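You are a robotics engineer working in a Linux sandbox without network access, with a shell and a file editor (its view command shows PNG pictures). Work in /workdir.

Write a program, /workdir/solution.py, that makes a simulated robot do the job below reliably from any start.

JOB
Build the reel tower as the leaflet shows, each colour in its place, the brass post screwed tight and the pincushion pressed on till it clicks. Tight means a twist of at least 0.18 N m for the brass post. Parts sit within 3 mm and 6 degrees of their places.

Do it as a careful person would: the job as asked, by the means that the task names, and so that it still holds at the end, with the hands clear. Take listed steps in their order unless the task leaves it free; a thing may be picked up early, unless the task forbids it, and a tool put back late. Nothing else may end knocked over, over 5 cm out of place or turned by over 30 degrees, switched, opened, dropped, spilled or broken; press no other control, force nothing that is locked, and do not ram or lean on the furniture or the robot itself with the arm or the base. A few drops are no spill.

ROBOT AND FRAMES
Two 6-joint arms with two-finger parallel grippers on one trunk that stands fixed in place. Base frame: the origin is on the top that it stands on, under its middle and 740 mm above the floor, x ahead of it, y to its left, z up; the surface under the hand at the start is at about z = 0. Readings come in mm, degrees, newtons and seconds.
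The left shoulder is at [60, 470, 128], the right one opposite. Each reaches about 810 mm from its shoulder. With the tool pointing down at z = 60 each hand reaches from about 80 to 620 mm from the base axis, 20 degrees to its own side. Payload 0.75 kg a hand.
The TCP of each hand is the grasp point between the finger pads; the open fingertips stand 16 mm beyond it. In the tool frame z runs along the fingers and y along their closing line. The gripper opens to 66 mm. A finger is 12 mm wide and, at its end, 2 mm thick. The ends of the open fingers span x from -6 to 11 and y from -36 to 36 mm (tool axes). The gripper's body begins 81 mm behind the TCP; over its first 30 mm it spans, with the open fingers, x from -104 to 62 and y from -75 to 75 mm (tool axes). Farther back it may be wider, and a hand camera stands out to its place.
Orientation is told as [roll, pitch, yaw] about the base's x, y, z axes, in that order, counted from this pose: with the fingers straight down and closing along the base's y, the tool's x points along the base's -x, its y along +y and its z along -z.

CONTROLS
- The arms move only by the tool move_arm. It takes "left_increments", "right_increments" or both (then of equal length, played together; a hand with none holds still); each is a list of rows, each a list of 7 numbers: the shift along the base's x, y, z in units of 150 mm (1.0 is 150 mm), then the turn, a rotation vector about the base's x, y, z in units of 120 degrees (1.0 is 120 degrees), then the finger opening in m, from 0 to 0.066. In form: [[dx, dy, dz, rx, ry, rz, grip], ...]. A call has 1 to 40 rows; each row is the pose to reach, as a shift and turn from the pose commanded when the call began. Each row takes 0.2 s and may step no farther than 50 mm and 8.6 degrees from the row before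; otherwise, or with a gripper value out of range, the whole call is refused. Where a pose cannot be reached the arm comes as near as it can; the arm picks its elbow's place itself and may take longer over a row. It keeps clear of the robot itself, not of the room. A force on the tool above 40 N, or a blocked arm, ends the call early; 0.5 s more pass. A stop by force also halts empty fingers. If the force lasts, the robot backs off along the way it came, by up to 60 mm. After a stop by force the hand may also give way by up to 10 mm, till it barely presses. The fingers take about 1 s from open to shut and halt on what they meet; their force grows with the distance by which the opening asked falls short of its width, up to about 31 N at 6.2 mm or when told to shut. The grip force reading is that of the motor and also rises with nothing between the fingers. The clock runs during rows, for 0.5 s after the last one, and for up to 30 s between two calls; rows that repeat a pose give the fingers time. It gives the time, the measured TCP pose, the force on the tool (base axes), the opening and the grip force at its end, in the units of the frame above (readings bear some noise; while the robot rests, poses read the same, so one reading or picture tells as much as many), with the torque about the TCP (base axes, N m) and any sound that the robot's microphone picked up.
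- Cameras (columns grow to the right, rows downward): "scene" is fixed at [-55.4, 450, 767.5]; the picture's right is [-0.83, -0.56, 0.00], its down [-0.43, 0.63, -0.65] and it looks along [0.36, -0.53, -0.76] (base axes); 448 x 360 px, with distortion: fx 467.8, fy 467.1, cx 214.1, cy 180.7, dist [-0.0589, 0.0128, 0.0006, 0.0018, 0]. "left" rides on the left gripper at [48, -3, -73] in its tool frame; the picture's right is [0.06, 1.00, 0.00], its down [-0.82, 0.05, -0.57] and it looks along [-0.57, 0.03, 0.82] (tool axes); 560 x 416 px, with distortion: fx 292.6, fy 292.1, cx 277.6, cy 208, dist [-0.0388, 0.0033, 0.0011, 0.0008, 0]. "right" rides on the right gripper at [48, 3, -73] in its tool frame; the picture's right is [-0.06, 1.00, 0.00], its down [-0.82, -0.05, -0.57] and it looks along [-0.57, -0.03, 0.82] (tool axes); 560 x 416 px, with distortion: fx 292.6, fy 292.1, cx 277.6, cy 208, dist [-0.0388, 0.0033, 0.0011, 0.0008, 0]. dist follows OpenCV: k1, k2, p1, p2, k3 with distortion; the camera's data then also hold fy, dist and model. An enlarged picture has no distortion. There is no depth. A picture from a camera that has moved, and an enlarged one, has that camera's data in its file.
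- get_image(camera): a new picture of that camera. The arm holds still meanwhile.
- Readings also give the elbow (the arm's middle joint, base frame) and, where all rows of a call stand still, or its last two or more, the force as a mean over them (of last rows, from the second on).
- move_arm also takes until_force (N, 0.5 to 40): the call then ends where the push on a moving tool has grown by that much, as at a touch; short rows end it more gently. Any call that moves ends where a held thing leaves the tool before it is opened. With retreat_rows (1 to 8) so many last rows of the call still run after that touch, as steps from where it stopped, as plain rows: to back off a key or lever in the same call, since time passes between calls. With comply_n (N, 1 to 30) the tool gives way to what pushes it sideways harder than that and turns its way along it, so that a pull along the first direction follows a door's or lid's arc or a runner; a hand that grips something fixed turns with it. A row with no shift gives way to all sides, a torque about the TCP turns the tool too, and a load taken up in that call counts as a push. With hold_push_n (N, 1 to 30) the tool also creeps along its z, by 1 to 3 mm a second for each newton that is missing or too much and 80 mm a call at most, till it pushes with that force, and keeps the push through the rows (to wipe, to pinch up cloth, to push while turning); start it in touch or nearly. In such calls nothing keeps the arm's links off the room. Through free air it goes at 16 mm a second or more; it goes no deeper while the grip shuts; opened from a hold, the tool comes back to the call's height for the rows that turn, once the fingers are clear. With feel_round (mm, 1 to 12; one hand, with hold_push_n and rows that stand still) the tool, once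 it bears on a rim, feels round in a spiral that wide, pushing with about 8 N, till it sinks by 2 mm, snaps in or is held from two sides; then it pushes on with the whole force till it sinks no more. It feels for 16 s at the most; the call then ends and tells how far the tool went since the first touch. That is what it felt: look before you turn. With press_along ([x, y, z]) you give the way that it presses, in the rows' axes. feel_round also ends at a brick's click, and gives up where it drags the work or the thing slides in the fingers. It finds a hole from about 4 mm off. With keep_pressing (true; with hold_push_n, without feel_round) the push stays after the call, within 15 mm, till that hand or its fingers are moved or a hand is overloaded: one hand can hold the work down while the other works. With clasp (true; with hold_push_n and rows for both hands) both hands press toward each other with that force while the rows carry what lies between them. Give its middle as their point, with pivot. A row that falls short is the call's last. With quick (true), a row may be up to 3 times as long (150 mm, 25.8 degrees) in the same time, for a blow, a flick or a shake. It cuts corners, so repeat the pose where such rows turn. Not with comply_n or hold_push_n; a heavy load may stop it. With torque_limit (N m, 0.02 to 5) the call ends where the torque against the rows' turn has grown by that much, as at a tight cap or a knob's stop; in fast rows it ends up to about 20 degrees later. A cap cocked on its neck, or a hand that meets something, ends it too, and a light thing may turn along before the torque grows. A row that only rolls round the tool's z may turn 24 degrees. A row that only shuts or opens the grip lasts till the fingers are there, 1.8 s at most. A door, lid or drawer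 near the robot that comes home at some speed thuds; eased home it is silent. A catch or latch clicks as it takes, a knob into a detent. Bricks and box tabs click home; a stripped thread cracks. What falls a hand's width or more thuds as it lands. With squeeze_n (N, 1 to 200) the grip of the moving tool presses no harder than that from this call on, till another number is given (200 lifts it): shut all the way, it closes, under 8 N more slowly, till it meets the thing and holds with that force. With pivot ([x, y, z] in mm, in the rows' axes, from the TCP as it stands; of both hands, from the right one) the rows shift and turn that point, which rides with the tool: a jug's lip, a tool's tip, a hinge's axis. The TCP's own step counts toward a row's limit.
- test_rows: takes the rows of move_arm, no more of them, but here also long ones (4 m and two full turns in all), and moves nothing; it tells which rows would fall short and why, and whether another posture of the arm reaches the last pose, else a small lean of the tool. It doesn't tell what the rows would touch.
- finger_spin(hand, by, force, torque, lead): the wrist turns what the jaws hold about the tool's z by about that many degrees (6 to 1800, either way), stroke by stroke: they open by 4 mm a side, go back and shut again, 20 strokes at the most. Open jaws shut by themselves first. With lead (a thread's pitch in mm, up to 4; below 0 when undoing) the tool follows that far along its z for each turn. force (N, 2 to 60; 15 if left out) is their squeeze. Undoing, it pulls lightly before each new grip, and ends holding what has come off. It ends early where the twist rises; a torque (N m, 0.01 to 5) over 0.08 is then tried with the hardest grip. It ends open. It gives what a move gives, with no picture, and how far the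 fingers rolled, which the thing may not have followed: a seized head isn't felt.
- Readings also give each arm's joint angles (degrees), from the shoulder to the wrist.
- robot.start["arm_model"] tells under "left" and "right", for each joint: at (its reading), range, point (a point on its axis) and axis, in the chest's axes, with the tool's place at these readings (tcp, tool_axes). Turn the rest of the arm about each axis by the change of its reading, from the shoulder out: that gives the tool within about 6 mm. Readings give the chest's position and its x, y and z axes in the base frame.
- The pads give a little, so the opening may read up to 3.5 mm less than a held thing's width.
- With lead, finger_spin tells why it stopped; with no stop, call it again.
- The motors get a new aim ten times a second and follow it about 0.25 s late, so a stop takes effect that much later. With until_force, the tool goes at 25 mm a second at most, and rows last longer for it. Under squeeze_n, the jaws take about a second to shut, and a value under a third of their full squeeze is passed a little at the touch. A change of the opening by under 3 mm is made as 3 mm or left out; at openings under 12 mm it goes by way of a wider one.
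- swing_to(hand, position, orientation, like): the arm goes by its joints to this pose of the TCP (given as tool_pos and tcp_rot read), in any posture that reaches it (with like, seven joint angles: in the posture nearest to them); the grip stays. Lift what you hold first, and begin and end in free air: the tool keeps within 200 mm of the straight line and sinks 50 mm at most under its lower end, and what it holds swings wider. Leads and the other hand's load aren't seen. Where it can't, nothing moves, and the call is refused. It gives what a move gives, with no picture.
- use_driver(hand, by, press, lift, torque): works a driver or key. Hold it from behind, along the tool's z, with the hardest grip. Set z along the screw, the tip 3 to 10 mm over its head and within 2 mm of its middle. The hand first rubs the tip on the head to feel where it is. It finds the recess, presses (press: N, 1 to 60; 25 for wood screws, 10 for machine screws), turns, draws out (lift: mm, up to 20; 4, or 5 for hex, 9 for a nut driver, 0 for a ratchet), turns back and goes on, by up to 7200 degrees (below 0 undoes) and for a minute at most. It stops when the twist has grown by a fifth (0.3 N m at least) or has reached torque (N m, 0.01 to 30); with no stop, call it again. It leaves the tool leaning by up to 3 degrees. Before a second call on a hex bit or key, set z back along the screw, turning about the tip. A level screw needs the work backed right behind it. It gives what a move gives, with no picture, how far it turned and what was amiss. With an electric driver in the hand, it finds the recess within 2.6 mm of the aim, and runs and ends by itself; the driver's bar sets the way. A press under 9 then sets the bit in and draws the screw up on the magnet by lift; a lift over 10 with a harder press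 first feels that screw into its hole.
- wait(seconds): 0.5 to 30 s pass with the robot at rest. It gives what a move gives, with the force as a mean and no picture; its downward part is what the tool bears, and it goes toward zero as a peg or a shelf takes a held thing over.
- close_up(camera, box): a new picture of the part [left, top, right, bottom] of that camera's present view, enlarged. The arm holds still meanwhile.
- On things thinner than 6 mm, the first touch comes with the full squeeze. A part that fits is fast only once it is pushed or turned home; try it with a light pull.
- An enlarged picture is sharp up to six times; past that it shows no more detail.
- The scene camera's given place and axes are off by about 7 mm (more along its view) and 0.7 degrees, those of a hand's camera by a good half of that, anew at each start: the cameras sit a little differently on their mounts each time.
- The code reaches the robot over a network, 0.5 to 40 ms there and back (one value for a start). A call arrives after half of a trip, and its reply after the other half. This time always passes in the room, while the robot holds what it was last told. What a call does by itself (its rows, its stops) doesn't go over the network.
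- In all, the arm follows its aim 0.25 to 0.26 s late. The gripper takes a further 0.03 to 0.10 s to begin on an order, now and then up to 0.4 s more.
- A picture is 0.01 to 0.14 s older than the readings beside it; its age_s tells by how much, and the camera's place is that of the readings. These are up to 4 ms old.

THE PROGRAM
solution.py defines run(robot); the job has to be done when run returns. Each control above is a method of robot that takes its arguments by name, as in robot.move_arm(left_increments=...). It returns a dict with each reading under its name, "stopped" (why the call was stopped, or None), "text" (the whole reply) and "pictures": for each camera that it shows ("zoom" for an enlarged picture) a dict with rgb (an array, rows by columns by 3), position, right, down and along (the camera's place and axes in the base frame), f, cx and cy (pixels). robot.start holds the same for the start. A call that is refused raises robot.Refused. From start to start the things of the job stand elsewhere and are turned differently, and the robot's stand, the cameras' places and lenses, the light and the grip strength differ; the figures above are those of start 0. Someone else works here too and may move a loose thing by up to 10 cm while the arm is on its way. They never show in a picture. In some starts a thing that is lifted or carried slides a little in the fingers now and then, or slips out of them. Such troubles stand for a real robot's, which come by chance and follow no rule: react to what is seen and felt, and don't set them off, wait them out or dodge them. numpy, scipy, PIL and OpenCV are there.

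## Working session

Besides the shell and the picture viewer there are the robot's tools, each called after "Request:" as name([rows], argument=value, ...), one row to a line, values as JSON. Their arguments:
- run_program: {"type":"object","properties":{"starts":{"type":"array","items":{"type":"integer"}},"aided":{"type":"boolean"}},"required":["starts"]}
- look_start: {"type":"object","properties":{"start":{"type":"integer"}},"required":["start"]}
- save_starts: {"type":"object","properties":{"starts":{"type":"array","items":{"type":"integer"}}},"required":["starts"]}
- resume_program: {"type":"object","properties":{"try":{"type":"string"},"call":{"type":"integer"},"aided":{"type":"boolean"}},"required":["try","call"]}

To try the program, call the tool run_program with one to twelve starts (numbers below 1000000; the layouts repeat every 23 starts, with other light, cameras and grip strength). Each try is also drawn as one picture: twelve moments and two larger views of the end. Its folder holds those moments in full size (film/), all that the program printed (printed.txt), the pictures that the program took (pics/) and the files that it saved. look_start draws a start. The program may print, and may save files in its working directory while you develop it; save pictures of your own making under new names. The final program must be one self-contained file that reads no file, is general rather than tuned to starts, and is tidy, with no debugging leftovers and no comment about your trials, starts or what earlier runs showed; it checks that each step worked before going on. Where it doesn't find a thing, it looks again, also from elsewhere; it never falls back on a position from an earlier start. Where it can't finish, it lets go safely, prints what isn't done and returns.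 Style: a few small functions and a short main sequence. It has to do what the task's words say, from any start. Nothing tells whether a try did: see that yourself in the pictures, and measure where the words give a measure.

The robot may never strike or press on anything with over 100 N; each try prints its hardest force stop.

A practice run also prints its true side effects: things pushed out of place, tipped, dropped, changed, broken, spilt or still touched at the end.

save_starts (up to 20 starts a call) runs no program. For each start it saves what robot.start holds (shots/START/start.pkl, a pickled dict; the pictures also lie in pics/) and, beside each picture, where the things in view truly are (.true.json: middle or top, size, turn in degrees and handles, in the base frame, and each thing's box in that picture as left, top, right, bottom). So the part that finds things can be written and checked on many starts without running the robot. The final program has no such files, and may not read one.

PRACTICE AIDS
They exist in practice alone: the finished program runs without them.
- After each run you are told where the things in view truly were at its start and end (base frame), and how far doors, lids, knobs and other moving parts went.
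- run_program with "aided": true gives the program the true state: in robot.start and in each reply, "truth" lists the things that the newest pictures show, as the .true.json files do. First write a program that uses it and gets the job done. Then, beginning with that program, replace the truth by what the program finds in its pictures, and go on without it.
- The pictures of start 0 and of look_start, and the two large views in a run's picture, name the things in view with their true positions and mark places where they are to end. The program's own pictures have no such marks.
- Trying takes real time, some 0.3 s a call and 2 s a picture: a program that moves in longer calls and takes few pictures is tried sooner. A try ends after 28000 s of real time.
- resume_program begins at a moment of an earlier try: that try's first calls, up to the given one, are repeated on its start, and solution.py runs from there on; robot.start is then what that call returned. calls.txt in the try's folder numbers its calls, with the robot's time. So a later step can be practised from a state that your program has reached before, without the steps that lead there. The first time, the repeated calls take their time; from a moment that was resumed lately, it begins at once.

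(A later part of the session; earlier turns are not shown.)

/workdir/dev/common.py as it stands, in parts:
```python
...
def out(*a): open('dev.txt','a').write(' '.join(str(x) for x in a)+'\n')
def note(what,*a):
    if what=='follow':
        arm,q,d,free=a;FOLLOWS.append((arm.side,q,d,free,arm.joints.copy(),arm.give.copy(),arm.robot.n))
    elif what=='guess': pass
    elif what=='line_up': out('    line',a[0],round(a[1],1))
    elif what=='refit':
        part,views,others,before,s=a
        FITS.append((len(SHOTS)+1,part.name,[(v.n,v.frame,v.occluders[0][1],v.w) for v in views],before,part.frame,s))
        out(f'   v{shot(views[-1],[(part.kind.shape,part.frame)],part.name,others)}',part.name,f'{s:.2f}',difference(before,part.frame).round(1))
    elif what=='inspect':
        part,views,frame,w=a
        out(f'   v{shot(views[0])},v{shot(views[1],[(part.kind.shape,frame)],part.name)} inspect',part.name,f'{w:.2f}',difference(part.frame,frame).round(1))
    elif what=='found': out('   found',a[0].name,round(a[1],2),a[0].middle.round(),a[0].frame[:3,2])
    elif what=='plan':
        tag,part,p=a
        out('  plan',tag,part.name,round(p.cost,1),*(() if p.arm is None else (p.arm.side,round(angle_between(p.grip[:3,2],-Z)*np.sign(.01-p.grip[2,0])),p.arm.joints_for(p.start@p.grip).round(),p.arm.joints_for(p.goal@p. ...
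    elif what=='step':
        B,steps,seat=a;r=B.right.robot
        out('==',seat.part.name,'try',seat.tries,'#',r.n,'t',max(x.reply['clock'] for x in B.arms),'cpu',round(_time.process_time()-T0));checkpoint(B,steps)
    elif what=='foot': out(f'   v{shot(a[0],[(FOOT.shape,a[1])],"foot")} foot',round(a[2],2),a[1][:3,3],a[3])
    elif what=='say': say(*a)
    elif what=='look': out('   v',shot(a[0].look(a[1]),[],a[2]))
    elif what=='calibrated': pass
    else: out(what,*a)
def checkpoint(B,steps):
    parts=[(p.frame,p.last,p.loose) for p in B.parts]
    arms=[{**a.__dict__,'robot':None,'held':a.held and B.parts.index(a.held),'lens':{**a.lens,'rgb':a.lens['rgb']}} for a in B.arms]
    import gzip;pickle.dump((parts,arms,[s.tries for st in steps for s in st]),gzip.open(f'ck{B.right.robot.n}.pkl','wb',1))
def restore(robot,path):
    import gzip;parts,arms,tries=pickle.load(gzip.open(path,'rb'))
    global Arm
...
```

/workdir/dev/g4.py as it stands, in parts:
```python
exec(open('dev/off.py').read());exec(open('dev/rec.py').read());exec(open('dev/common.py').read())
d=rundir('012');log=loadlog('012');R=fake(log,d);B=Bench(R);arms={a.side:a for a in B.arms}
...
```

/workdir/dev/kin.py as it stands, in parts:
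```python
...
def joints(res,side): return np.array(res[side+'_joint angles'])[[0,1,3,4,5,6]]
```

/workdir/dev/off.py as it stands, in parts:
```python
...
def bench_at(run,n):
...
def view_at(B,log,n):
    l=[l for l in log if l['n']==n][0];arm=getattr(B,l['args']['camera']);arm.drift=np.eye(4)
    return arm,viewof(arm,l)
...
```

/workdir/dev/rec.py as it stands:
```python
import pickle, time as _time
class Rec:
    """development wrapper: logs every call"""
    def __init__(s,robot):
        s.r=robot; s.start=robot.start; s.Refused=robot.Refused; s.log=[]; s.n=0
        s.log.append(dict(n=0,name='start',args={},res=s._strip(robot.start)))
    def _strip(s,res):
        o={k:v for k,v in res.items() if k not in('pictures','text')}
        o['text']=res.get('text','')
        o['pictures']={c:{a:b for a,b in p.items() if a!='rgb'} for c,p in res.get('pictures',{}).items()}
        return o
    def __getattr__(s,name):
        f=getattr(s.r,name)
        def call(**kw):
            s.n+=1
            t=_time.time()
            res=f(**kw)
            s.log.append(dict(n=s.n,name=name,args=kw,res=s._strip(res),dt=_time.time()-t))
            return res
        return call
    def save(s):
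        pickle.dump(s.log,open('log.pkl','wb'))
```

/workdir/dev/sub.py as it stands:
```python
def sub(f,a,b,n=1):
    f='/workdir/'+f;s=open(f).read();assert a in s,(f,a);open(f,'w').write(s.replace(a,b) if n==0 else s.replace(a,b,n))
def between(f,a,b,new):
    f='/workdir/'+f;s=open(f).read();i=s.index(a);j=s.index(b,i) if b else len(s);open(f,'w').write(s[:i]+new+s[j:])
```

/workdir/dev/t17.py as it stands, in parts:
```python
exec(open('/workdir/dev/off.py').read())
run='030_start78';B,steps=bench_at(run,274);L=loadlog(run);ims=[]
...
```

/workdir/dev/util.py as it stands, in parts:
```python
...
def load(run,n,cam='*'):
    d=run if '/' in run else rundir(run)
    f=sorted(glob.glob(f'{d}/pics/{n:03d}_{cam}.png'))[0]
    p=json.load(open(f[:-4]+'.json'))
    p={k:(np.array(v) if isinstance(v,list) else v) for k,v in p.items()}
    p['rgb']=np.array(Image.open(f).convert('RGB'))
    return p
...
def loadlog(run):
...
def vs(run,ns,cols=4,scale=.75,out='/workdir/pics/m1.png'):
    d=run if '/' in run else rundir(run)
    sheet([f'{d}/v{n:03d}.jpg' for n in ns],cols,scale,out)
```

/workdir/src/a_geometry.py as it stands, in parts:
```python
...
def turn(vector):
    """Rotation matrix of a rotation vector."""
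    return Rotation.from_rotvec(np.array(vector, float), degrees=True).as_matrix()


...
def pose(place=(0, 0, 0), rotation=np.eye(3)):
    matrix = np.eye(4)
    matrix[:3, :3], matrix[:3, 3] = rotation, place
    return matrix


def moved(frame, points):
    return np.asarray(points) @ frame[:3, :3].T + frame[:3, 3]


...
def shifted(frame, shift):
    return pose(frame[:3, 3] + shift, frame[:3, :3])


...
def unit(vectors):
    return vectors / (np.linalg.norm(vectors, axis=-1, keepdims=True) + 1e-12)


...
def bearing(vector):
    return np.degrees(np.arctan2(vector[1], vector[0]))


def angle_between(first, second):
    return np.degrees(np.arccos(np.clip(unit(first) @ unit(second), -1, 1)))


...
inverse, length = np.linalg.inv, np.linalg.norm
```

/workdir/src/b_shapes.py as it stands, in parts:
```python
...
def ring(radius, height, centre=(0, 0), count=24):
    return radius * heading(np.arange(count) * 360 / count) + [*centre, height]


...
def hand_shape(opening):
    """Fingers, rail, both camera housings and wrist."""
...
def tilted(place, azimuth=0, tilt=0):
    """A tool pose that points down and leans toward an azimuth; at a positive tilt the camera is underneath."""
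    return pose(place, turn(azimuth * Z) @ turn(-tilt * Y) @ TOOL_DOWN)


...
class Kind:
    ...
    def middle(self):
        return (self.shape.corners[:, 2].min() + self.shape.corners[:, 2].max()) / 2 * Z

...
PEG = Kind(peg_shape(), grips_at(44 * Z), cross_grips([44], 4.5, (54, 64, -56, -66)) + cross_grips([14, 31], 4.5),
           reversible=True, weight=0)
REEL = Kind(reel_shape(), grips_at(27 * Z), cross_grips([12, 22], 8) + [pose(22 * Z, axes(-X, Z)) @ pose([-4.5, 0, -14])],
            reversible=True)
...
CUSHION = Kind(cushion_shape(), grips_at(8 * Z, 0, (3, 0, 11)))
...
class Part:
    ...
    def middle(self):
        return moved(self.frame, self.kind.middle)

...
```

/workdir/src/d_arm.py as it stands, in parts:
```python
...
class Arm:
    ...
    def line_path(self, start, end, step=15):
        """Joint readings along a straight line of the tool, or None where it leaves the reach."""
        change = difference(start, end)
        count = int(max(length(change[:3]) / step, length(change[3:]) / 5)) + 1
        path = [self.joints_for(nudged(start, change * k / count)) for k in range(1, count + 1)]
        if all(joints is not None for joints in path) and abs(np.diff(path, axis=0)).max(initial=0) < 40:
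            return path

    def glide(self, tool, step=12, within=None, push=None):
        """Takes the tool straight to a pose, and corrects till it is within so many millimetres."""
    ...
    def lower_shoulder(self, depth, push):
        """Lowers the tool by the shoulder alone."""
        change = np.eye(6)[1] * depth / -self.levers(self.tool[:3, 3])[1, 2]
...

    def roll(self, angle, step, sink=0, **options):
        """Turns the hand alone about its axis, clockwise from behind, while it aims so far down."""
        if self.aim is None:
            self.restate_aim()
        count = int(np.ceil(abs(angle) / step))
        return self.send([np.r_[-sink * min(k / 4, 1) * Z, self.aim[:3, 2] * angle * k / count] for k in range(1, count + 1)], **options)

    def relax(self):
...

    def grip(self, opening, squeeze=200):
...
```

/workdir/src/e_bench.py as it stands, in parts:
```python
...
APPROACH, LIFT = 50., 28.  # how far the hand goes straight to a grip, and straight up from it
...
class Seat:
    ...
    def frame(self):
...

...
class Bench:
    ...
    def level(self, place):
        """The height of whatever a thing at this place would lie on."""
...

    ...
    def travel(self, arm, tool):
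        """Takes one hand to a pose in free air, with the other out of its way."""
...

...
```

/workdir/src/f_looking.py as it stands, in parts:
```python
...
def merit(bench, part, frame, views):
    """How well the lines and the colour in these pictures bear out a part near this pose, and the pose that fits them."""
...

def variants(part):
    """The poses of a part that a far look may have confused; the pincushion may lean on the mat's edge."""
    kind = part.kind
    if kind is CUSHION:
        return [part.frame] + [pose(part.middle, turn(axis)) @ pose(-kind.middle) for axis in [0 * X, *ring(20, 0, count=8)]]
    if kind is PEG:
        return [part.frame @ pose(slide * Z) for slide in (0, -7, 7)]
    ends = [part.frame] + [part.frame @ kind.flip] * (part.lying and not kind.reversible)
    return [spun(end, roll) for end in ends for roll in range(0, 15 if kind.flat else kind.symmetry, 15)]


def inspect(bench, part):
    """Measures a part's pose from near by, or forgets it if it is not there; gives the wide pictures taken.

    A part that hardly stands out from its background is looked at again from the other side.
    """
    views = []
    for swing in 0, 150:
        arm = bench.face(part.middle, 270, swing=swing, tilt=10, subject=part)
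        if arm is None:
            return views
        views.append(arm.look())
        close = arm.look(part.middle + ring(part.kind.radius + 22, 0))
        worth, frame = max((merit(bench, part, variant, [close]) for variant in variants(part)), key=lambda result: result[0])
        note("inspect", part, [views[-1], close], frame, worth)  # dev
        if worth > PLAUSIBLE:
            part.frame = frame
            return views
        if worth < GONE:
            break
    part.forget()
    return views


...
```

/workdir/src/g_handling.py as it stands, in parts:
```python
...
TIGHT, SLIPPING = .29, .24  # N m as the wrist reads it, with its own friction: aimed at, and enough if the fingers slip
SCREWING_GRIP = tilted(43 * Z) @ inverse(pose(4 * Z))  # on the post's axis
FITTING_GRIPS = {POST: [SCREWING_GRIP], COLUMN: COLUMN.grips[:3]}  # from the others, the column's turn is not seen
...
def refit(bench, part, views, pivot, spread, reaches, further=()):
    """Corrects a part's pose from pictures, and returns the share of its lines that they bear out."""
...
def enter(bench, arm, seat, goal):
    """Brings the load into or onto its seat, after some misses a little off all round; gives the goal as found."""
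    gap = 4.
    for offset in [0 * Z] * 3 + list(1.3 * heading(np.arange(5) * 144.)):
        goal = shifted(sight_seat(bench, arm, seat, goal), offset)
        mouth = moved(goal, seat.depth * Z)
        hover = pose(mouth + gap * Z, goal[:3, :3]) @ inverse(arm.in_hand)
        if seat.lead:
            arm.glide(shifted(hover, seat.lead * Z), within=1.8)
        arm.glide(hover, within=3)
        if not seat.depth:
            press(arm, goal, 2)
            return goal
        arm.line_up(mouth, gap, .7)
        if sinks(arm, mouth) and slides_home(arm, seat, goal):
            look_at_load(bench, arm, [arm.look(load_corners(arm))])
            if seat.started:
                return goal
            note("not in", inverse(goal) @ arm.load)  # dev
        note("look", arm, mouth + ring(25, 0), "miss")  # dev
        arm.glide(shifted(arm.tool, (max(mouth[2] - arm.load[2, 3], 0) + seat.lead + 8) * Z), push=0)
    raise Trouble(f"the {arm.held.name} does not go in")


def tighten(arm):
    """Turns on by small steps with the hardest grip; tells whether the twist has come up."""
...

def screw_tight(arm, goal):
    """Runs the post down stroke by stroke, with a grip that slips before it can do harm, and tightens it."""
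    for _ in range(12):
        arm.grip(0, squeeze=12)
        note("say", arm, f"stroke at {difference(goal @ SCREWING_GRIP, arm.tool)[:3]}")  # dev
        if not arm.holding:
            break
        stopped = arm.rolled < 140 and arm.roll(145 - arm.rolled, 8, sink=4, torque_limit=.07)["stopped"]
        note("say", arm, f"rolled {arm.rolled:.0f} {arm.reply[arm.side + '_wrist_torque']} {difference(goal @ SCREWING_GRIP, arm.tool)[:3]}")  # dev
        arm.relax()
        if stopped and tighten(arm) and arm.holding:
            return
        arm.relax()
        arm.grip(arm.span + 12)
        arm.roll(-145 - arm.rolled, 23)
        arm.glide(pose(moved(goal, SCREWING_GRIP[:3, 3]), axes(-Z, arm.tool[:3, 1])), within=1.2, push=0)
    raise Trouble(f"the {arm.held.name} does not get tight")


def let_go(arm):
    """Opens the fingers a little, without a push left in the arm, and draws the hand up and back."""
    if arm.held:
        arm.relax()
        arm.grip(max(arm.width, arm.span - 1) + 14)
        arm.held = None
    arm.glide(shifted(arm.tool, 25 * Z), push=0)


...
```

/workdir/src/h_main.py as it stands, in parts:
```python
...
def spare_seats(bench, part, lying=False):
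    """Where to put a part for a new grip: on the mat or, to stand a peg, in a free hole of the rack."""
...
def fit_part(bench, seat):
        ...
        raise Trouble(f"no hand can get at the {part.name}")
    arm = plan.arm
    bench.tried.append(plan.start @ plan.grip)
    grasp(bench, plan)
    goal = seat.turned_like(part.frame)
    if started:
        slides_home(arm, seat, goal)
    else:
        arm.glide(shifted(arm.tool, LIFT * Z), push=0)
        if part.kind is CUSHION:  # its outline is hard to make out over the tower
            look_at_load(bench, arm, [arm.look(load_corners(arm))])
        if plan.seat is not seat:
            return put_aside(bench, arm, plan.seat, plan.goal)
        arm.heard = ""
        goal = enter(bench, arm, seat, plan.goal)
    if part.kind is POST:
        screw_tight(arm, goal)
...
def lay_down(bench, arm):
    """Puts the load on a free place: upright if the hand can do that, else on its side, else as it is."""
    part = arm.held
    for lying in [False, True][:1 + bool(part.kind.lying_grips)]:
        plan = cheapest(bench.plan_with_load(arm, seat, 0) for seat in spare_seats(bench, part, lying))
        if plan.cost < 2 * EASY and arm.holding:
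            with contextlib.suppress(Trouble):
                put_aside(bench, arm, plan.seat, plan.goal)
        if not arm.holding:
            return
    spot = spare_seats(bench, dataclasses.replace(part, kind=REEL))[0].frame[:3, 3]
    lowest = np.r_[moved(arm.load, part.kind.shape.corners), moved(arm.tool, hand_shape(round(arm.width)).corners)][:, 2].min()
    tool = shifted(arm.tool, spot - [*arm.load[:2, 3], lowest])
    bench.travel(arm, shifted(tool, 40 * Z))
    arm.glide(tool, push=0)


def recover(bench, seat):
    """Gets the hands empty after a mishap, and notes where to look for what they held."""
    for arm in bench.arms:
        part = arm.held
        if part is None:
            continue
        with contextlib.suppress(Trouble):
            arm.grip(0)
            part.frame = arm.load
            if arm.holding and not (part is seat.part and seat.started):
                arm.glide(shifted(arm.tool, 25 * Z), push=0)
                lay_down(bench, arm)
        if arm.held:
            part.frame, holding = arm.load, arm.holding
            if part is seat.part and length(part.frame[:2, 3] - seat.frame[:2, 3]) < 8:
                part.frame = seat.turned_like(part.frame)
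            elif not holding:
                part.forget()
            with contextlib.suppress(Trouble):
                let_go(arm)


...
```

```bash
cd /workdir && cat > /tmp/e.py <<'E'
import sys;sys.path.insert(0,'/workdir/dev')
from sub import *
sub('src/g_handling.py','''def screw_tight(arm, goal):''','''def take_back_play(arm):
    """Tightening drags the column and the tier to one end of their play; a light grip turns them back to its middle."""
    arm.relax()
    arm.grip(arm.span + 8)
    note("truth", arm, "before")  # dev
    arm.grip(0, squeeze=12)
    arm.roll(-PLAY, 1.5)
    note("say", arm, f"back {arm.reply[arm.side + '_wrist_torque']}")  # dev
    note("truth", arm, "after")  # dev


def screw_tight(arm, goal):''')
sub('src/g_handling.py','''        if stopped and tighten(arm) and arm.holding:
            return
''','''        if stopped and tighten(arm) and arm.holding:
            return take_back_play(arm)
''')
sub('src/g_handling.py','SCREWING_GRIP = ','PLAY = 3.  # how far the tier can turn with the column in its socket\nSCREWING_GRIP = ')
sub('dev/common.py',"    elif what=='calibrated': pass\n","""    elif what=='calibrated': pass
    elif what=='truth':
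        T={}
        for cam in ('scene',a[0].side):
            t=a[0].robot.get_image(camera=cam).get('truth') or []
            T.update({x['name']:x['yaw'] for x in (t['things'] if isinstance(t,dict) else t) if x['name'] in('brass post','tower column','upper tier')})
        out('   truth',a[1],T,a[0].joints[5].round(1))
""")
E
python3 /tmp/e.py; OMP_NUM_THREADS=1 python3 - <<'E'
import pickle
L=pickle.load(open('/workdir/runs/019_start2/log.pkl','rb'))
for l in L:
    if l['name']=='get_image': print(list(l['res'].keys()),str(l['res'].get('truth'))[:400]);break
E
grep -n 'get_image\|close_up' dev/util.py | head; grep -B1 -A14 '^== pincushion try 0' runs/031_start85/dev.txt | sed -E 's/ +/ /g' | cut -c1-150; grep -A16 '^== yellow reel try 0' runs/031_start91/dev.txt | sed -E 's/ +/ /g' | cut -c1-150
```

```text
['stopped', 'taken', 'truth', 'text', 'pictures'] [{'name': 'reel peg', 'centre': [255.0, 200.0, 40.0], 'size': [8.0, 8.0, 62.0], 'yaw': -90.0, 'tilt': 0, 'foot_top_z': [9.0, 71.0]}, {'name': 'silk reel', 'centre': [285.0, -3.0, 31.0], 'size': [26.0, 26.0, 44.0], 'yaw': 35.0, 'tilt': 0, 'foot_top_z': [9.0, 53.0]}, {'name': 'reel peg', 'centre': [255.0, 152.0, 40.0], 'size': [8.0, 8.0, 62.0], 'yaw': -90.0, 'tilt': 0, 'foot_top_z': [9.0, 71.0]}, {'
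31:        if l['name'] in('get_image','close_up'):
 v198 purple reel 0.92 [ 0.6 0.6 -0.2 0.1 0. 0. ]
== pincushion try 0 # 958 t 1159.6 cpu 167
 v199,v200 inspect pincushion 0.60 [ 4.5 3.8 3.2 36.1 -14.7 -130.6]
 plan pincushion 4.7 right 0 [-12. -18. 154. 11. 26. -21.] [55. 14. 78. -0. 89. -5.] at [ 298. -502. 27.] [-0.36 -0.01 0.93]
 v201 pincushion 0.62 [ 1.3 -0.7 -2.6 -0. -1.7 -0. ]
 gripped # 969 t 1174.0 F [-0.8, 2.2, 9.0] w 36.0 32.9 
 v202 pincushion 0.51 [ -2.5 2.6 14. -2.8 -14. -2.2]
 v203 brass post 0.39 [ 1.6 6.6 0.2 -0.8 0.6 -0. ]
 v204 brass post 0.32 [ 0.1 1.6 -0.2 -0.2 0. 0. ]
 v205 brass post 0.37 [-0. 1.5 -0.2 -0.1 0.1 0. ]
 v206 brass post 0.35 [-0.3 1.8 -0.3 -0. 0. 0. ]
TROUBLE the pincushion cannot be lined up with its seat
== pincushion try 1 # 991 t 1194.3 cpu 173
 v207,v208 inspect pincushion 0.01 [ -5.4 -3. -1.5 4.4 21.1 -59.8]
 found pincushion 0.75 [402. -65. 24.] [-0.01 -0.31 0.95]
 v209,v210 inspect pincushion 0.68 [ 3.3 -2.5 3.3 -14.8 -35.7 85.5]
== yellow reel try 0 # 331 t 449.1 cpu 59
 v76,v77 inspect yellow reel 0.73 [ 0.4 -0.2 -0. 1.4 -0.1 -0.3]
 plan yellow reel 33.0 right 54 [ 10. 6. 136. -42. 56. -48.] [ 68. 20. 114. -73. 51. 118.] at [ 323. -550. 13.] [0.08 1. 0.02]
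 v78 yellow reel 0.94 [-0.7 0.3 -0.3 -0.2 0. -0.3]
 gripped # 356 t 489.4 F [2.2, 0.8, 4.0] w 24.1 33.4 
 v79 foot 0.00 [0. 0. 0. 0. 0. 0.]
 v80 foot 0.00 [0. 0. 0. 0. 0. 0.]
 v81 foot 0.00 [0. 0. 0. 0. 0. 0.]
 v82 foot 0.00 [0. 0. 0. 0. 0. 0.]
TROUBLE the yellow reel cannot be lined up with its seat
 v83 yellow reel 0.89 [ 2.5 0.1 -0.4 0.5 -0.5 -0.8]
 home 2 left 0.5 # 382 t 517.9 F [-4.3, -2.0, 7.1] w 24.1 32.4 
== red reel try 0 # 385 t 520.7 cpu 89
 v84,v85 inspect red reel 0.68 [ 1.1 1.7 -0.3 1.8 -1.8 -0. ]
 plan red reel 1.6 right 12 [44. 46. 54. 1. 67. -3.] [ 65. 13. 105. -1. 49. 3.] at [486. -54. 33.] [-0. -0. 1.]
 v86 red reel 0.98 [ 0.1 0.1 -0.5 -0. 0. 0. ]
 gripped # 399 t 537.0 F [3.8, 2.9, -0.4] w 24.1 32.8 
```

```bash
cd /workdir && OMP_NUM_THREADS=1 python3 -c "
import sys;sys.path.insert(0,'dev')
from util import *
vs('runs/031_start85',[200,201,202,203,206,207,208,210],4,.72)
L=loadlog('runs/031_start85')
for l in L:
    if 968<=l['n']<=992 and l['name']=='move_arm': print(l['n'],l['res']['right_tool_pos'],l['res']['right_grip_width'],l['res']['stopped'],l['res'].get('heard'))
"
```

```text
968 [294.8, -501.2, 25.5] 58.4 None None
969 [296.1, -497.5, 25.2] 36.0 None None
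970 [295.8, -497.8, 53.5] 36.0 None None
973 [316.8, -106.6, 199.0] 36.0 None None
977 [316.8, -107.1, 210.6] 36.0 None None
981 [317.2, -108.5, 220.5] 36.0 None None
985 [316.4, -108.5, 230.2] 36.0 None None
989 [316.5, -108.3, 230.5] 36.0 None None
990 [316.4, -108.8, 230.9] 36.0 None None
991 [316.4, -108.8, 231.0] 53.2 None None
992 [266.2, -171.8, 402.7] 66.1 None None
```

View /workdir/pics/m1.png

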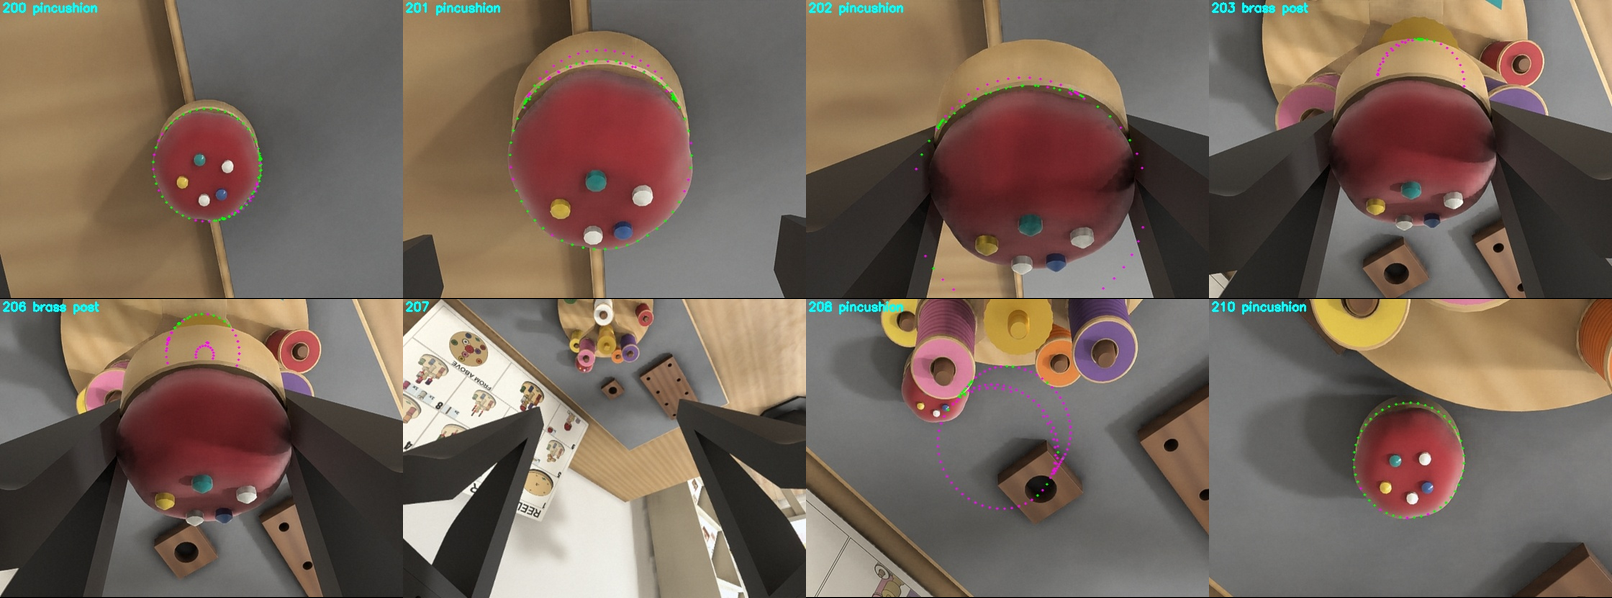

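```bash
cd /workdir && cat > /tmp/e.py <<'E'
import sys;sys.path.insert(0,'/workdir/dev')
from sub import *
between('src/f_looking.py','def variants(part):','    if kind is PEG:','''def variants(bench, part):
    """The poses of a part that a far look may have confused; the pincushion leans only where it is off an edge."""
    kind = part.kind
    if kind is CUSHION:
        inner, outer = (np.array([bench.level(point) for point in part.middle + ring(radius, 0)]) for radius in (5, 22))
        axis = unit(np.cross((outer - outer.max()) @ ring(1, 0), Z))
        return [pose(part.middle, turn(lean * axis)) @ pose(-kind.middle) for lean in [0] + [12, 22] * bool(inner.min() < outer.max())]
''')
sub('src/f_looking.py','for variant in variants(part))','for variant in variants(bench, part))')
E
python3 /tmp/e.py; cat > dev/t19.py <<'E'
exec(open('/workdir/dev/off.py').read())
import re
def oldv(part): return [part.frame] + [pose(part.middle, turn(axis)) @ pose(-part.kind.middle) for axis in [0 * X, *ring(20, 0, count=8)]]
for d in sum([sorted(glob.glob(f'runs/{r}*')) for r in sys.argv[1:]],[]):
    run=d[5:];txt=open(d+'/dev.txt').read();m=re.search(r'== pincushion try 0 # (\d+)',txt)
    if not m: continue
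    n=int(m[1]);B,steps=bench_at(run,n);L=loadlog(run);part=[p for p in B.parts if p.kind is CUSHION][0]
    if part.frame is None: continue
    pics=[l for l in L if l['n']>n and 'file' in l][:3]
    arm,close=view_at(B,L,pics[1]['n']);arm,near=view_at(B,L,pics[2]['n']);f0=part.frame;o=f'{run} {part.middle.round()}'
    for vs_ in (oldv(part),variants(B,part)):
        part.frame=f0
        w,fr=max((merit(B,part,v,[close]) for v in vs_),key=lambda r:r[0]);part.frame=fr
        s=refit(B,part,[near],pose(part.middle),[4,4,2.5,1.5,1.5,3],(8,3,1.2))
        o+=f' | {len(vs_)} {w:.2f} tilt {angle_between(fr[:3,2],Z):.0f} -> {s:.2f} {angle_between(part.frame[:3,2],Z):.0f} z{part.middle[2]:.0f}'
    print(o,flush=True)
E
(OMP_NUM_THREADS=1 python3 dev/t19.py 027 029 > /tmp/a.txt 2>&1 & OMP_NUM_THREADS=1 python3 dev/t19.py 030 031 > /tmp/b.txt 2>&1; wait); cat /tmp/a.txt /tmp/b.txt
```

```text
027_start21 [ 346. -386.   25.] | 10 0.54 tilt 20 -> 0.84 19 z24 | 1 0.49 tilt 1 -> 0.86 1 z25
027_start23 [ 303. -412.   25.] | 10 0.58 tilt 0 -> 0.87 0 z24 | 1 0.58 tilt 0 -> 0.87 0 z24
027_start24 [ 367. -353.   26.] | 10 0.55 tilt 1 -> 0.93 1 z26 | 1 0.55 tilt 1 -> 0.93 1 z26
027_start25 [ 489. -378.   25.] | 10 0.61 tilt 6 -> 0.79 6 z25 | 1 0.57 tilt 2 -> 0.85 2 z24
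027_start28 [ 326. -400.   24.] | 10 0.56 tilt 0 -> 0.85 0 z25 | 1 0.56 tilt 0 -> 0.85 0 z25
027_start30 [ 372. -410.   25.] | 10 0.61 tilt 1 -> 0.87 1 z25 | 1 0.59 tilt 1 -> 0.86 1 z26
027_start32 [ 395. -325.   24.] | 10 0.66 tilt 2 -> 0.91 2 z25 | 1 0.66 tilt 2 -> 0.91 2 z25
027_start34 [ 445. -269.   25.] | 10 0.59 tilt 2 -> 0.87 2 z27 | 1 0.59 tilt 2 -> 0.87 2 z27
027_start36 [ 430. -418.   25.] | 10 0.58 tilt 2 -> 0.86 1 z25 | 1 0.58 tilt 2 -> 0.86 1 z25
027_start37 [ 471. -385.   23.] | 10 0.62 tilt 2 -> 0.88 1 z24 | 1 0.62 tilt 2 -> 0.89 1 z24
027_start39 [ 297. -504.   25.] | 10 0.64 tilt 1 -> 0.90 1 z25 | 1 0.64 tilt 1 -> 0.90 1 z25
027_start45 [ 396. -485.   25.] | 10 0.77 tilt 2 -> 0.88 1 z25 | 1 0.77 tilt 2 -> 0.88 1 z25
029_start48 [ 489. -380.   25.] | 10 0.69 tilt 2 -> 0.84 0 z26 | 1 0.67 tilt 2 -> 0.84 0 z26
029_start49 [ 486. -351.   26.] | 10 0.62 tilt 6 -> 0.78 7 z30 | 1 0.62 tilt 2 -> 0.84 2 z28
029_start50 [ 407. -457.   26.] | 10 0.56 tilt 1 -> 0.84 1 z26 | 1 0.56 tilt 2 -> 0.84 1 z26
029_start52 [ 298. -362.   25.] | 10 0.58 tilt 0 -> 0.84 0 z25 | 1 0.58 tilt 0 -> 0.85 0 z25
029_start56 [ 323. -520.   23.] | 10 0.70 tilt 19 -> 0.89 19 z23 | 3 0.64 tilt 19 -> 0.87 19 z23
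029_start58 [ 359. -500.   28.] | 10 0.56 tilt 0 -> 0.81 0 z25 | 1 0.56 tilt 0 -> 0.81 0 z25
029_start61 [ 286. -468.   30.] | 10 0.72 tilt 21 -> 0.88 21 z23 | 3 0.71 tilt 21 -> 0.88 21 z23
029_start63 [ 444. -350.   27.] | 10 0.60 tilt 6 -> 0.85 5 z26 | 1 0.58 tilt 2 -> 0.85 1 z26
029_start64 [ 407. -386.   26.] | 10 0.69 tilt 2 -> 0.18 2 z26 | 1 0.69 tilt 2 -> 0.18 2 z26
029_start65 [ 469. -379.   25.] | 10 0.76 tilt 2 -> 0.92 1 z27 | 1 0.76 tilt 2 -> 0.92 1 z27
029_start66 [ 456. -415.   26.] | 10 0.58 tilt 2 -> 0.84 1 z27 | 1 0.58 tilt 2 -> 0.84 1 z27
030_start54 [ 426. -466.   24.] | 10 0.71 tilt 2 -> 0.86 1 z25 | 1 0.71 tilt 2 -> 0.86 1 z25
030_start58 [ 358. -501.   25.] | 10 0.58 tilt 0 -> 0.83 1 z24 | 1 0.58 tilt 0 -> 0.83 1 z24
030_start63 [ 445. -350.   25.] | 10 0.60 tilt 1 -> 0.83 1 z26 | 1 0.60 tilt 1 -> 0.83 1 z26
030_start64 [ 407. -387.   25.] | 10 0.67 tilt 6 -> 0.83 6 z28 | 1 0.66 tilt 2 -> 0.91 2 z26
030_start69 [ 305. -413.   24.] | 10 0.62 tilt 0 -> 0.87 0 z25 | 1 0.61 tilt 1 -> 0.86 0 z25
030_start70 [ 366. -353.   26.] | 10 0.65 tilt 2 -> 0.89 2 z27 | 1 0.65 tilt 2 -> 0.89 2 z27
030_start74 [ 326. -401.   26.] | 10 0.69 tilt 1 -> 0.87 1 z25 | 1 0.69 tilt 1 -> 0.87 1 z25
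030_start76 [ 375. -410.   26.] | 10 0.59 tilt 1 -> 0.84 1 z27 | 1 0.59 tilt 1 -> 0.84 1 z27
030_start80 [ 444. -270.   27.] | 10 0.77 tilt 2 -> 0.92 2 z27 | 1 0.73 tilt 2 -> 0.90 2 z27
030_start82 [ 430. -418.   26.] | 10 0.74 tilt 2 -> 0.88 1 z27 | 1 0.74 tilt 2 -> 0.88 1 z27
031_start78 [ 395. -325.   25.] | 10 0.59 tilt 2 -> 0.91 1 z25 | 1 0.59 tilt 2 -> 0.91 1 z25
031_start83 [ 469. -386.   25.] | 10 0.56 tilt 2 -> 0.83 0 z24 | 1 0.55 tilt 2 -> 0.83 0 z24
031_start84 [ 288. -467.   23.] | 10 0.66 tilt 22 -> 0.86 22 z23 | 3 0.66 tilt 22 -> 0.85 22 z23
031_start85 [ 298. -504.   25.] | 10 0.58 tilt 1 -> 0.89 2 z26 | 3 0.58 tilt 1 -> 0.89 2 z26
031_start88 [ 470. -379.   25.] | 10 0.76 tilt 2 -> 0.93 1 z27 | 1 0.76 tilt 2 -> 0.93 1 z27
031_start89 [ 457. -415.   27.] | 10 0.60 tilt 2 -> 0.88 1 z26 | 1 0.60 tilt 2 -> 0.88 1 z26
031_start90 [ 347. -386.   25.] | 10 0.49 tilt 1 -> 0.79 0 z26 | 1 0.49 tilt 1 -> 0.79 0 z26
031_start91 [ 395. -485.   27.] | 10 0.78 tilt 2 -> 0.92 0 z26 | 1 0.78 tilt 2 -> 0.92 0 z26
031_start94 [ 490. -379.   25.] | 10 0.64 tilt 2 -> 0.81 0 z24 | 1 0.64 tilt 2 -> 0.81 0 z24
031_start95 [ 485. -350.   27.] | 10 0.66 tilt 2 -> 0.85 1 z28 | 1 0.65 tilt 2 -> 0.85 1 z28
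031_start96 [ 407. -457.   26.] | 10 0.68 tilt 2 -> 0.85 1 z26 | 1 0.68 tilt 2 -> 0.85 1 z26
031_start98 [ 298. -363.   25.] | 10 0.63 tilt 0 -> 0.89 0 z25 | 1 0.63 tilt 0 -> 0.89 0 z25
```

```bash
cd /workdir && cat > /tmp/e.py <<'E'
import sys;sys.path.insert(0,'/workdir/dev')
from sub import *
sub('src/d_arm.py','''    def roll(self, angle''','''    def rise(self, height):
        """Lifts the tool straight up or, at the end of its reach, by the shoulder alone."""
        if self.line_path(self.tool, above := shifted(self.tool, height * Z)):
            self.glide(above, push=0)
        else:
            self.lower_shoulder(-height, 0)

    def roll(self, angle''')
sub('src/g_handling.py','arm.glide(shifted(arm.tool, (max(mouth[2] - arm.load[2, 3], 0) + seat.lead + 8) * Z), push=0)','arm.rise(max(mouth[2] - arm.load[2, 3], 0) + seat.lead + 8)')
sub('src/g_handling.py','''        arm.held = None
    arm.glide(shifted(arm.tool, 25 * Z), push=0)''','''        arm.held = None
    arm.rise(25)''')
sub('src/g_handling.py','and draws the hand up and back.','and lifts the hand.')
sub('src/h_main.py','arm.glide(shifted(arm.tool, LIFT * Z), push=0)','arm.rise(LIFT)')
sub('src/h_main.py','arm.glide(shifted(arm.tool, 25 * Z), push=0)','arm.rise(25)')
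between('src/h_main.py','    spot = spare_seats(bench, dataclasses.replace','\n\ndef recover','''    points = np.r_[moved(arm.in_hand, part.kind.shape.corners), hand_shape(round(arm.width)).corners]
    underside = [*moved(arm.in_hand, part.kind.middle)[:2], points[:, 2].max()]
    for spare in spare_seats(bench, dataclasses.replace(part, kind=REEL)):
        tool = tilted(spare.frame[:3, 3], bearing(spare.frame[:3, 3] - arm.shoulder)) @ inverse(pose(underside))
        with contextlib.suppress(Trouble):
            bench.travel(arm, shifted(tool, 40 * Z))
            return arm.glide(tool, push=0)
''')
sub('src/h_main.py','else on its side, else as it is."""','else on its side, else from straight above."""')
E
python3 /tmp/e.py; sed -n '/^def lay_down/,/^def build/p' src/h_main.py; grep -n 'glide(shifted' src/*.py
```

```text
def lay_down(bench, arm):
    """Puts the load on a free place: upright if the hand can do that, else on its side, else from straight above."""
    part = arm.held
    for lying in [False, True][:1 + bool(part.kind.lying_grips)]:
        plan = cheapest(bench.plan_with_load(arm, seat, 0) for seat in spare_seats(bench, part, lying))
        if plan.cost < 2 * EASY and arm.holding:
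            with contextlib.suppress(Trouble):
                put_aside(bench, arm, plan.seat, plan.goal)
        if not arm.holding:
            return
    points = np.r_[moved(arm.in_hand, part.kind.shape.corners), hand_shape(round(arm.width)).corners]
    underside = [*moved(arm.in_hand, part.kind.middle)[:2], points[:, 2].max()]
    for spare in spare_seats(bench, dataclasses.replace(part, kind=REEL)):
        tool = tilted(spare.frame[:3, 3], bearing(spare.frame[:3, 3] - arm.shoulder)) @ inverse(pose(underside))
        with contextlib.suppress(Trouble):
            bench.travel(arm, shifted(tool, 40 * Z))
            return arm.glide(tool, push=0)


def recover(bench, seat):
    """Gets the hands empty after a mishap, and notes where to look for what they held."""
    for arm in bench.arms:
        part = arm.held
        if part is None:
            continue
        with contextlib.suppress(Trouble):
            arm.grip(0)
            part.frame = arm.load
            if arm.holding and not (part is seat.part and seat.started):
                arm.rise(25)
                lay_down(bench, arm)
        if arm.held:
            part.frame, holding = arm.load, arm.holding
            if part is seat.part and length(part.frame[:2, 3] - seat.frame[:2, 3]) < 8:
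                part.frame = seat.turned_like(part.frame)
            elif not holding:
                part.forget()
            with contextlib.suppress(Trouble):
                let_go(arm)


def build(bench, steps):
src/g_handling.py:120:    arm.glide(shifted(goal, -Z) @ inverse(arm.in_hand), 7, push=push)
src/g_handling.py:149:            arm.glide(shifted(hover, seat.lead * Z), within=1.8)
src/g_handling.py:234:    arm.glide(shifted(tool, 5 * Z), within=1.8)
src/g_handling.py:237:            arm.glide(shifted(tool, -3 * Z), 7, push=push)
src/g_handling.py:239:    arm.glide(shifted(tool, 25 * Z), push=0)
```

```bash
cd /workdir && cat build.sh && wc -l src/*.py && grep -n "# dev" src/*.py | head -80 && ls runs | tail -20
```

```text
#!/bin/bash
# usage: build.sh extra.py...   (development build)
cat src/[a-y]_*.py dev/rec.py "$@" > solution.py
python3 -m py_compile solution.py
    96 src/a_geometry.py
   309 src/b_shapes.py
   157 src/c_camera.py
   156 src/c_search.py
   304 src/d_arm.py
   250 src/e_bench.py
   259 src/f_looking.py
   241 src/g_handling.py
   197 src/h_main.py
  1969 total
src/d_arm.py:229:        note("follow", self, last, direction, push)  # dev
src/d_arm.py:270:            note("line_up", miss, (tip - mouth)[2])  # dev
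src/f_looking.py:18:        note("foot", view, frame, support, redness)  # dev
src/f_looking.py:42:    note("calibrated", arm.side, values[30:], arm.errors, abs(misfits(values)).max())  # dev
src/f_looking.py:115:    note("guess", part, ranked[0][1], frame, len(ranked), support, colour, np.median(tints, 0))  # dev
src/f_looking.py:171:        note("inspect", part, [views[-1], close], frame, worth)  # dev
src/f_looking.py:201:                note("found", part, worth)  # dev
src/f_looking.py:254:                    note("gone", other.name)  # dev
src/g_handling.py:25:    before = part.frame  # dev
src/g_handling.py:30:        note("   tenon", round(max(contrasts), 1), round(np.median(contrasts), 1))  # dev
src/g_handling.py:31:    note("refit", part, views, bench.shapes(part), before, support)  # dev
src/g_handling.py:77:    note("say", arm, "gripped")  # dev
src/g_handling.py:121:    note("say", arm, f"home {push} left {arm.load[2, 3] - goal[2, 3]:.1f}")  # dev
src/g_handling.py:135:        note("say", arm, f"push {push} sunk {mouth[2] - arm.load[2, 3]:.1f} off {(arm.load[:3, 3] - mouth).round(1)}")  # dev
src/g_handling.py:159:            note("not in", inverse(goal) @ arm.load)  # dev
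src/g_handling.py:160:        note("look", arm, mouth + ring(25, 0), "miss")  # dev
src/g_handling.py:171:        note("   twist", round(twists[-1], 2), arm.joints.round(1), arm.width)  # dev
src/g_handling.py:181:    note("truth", arm, "before")  # dev
src/g_handling.py:184:    note("say", arm, f"back {arm.reply[arm.side + '_wrist_torque']}")  # dev
src/g_handling.py:185:    note("truth", arm, "after")  # dev
src/g_handling.py:192:        note("say", arm, f"stroke at {difference(goal @ SCREWING_GRIP, arm.tool)[:3]}")  # dev
src/g_handling.py:196:        note("say", arm, f"rolled {arm.rolled:.0f} {arm.reply[arm.side + '_wrist_torque']} {difference(goal @ SCREWING_GRIP, arm.tool)[:3]}")  # dev
src/g_handling.py:238:            note("say", arm, f"press {push} {(arm.tool - tool)[:3, 3].round(1)}")  # dev
src/h_main.py:94:        note("plan", "started" if started else "", part, plan)  # dev
src/h_main.py:172:            note("step", bench, steps, seat)  # dev
src/h_main.py:180:                note("TROUBLE", trouble)  # dev
030_start69
030_start70
030_start74
030_start76
030_start78
030_start80
030_start82
030_start83
031_start78
031_start83
031_start84
031_start85
031_start88
031_start89
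031_start90
031_start91
031_start94
031_start95
031_start96
031_start98
```

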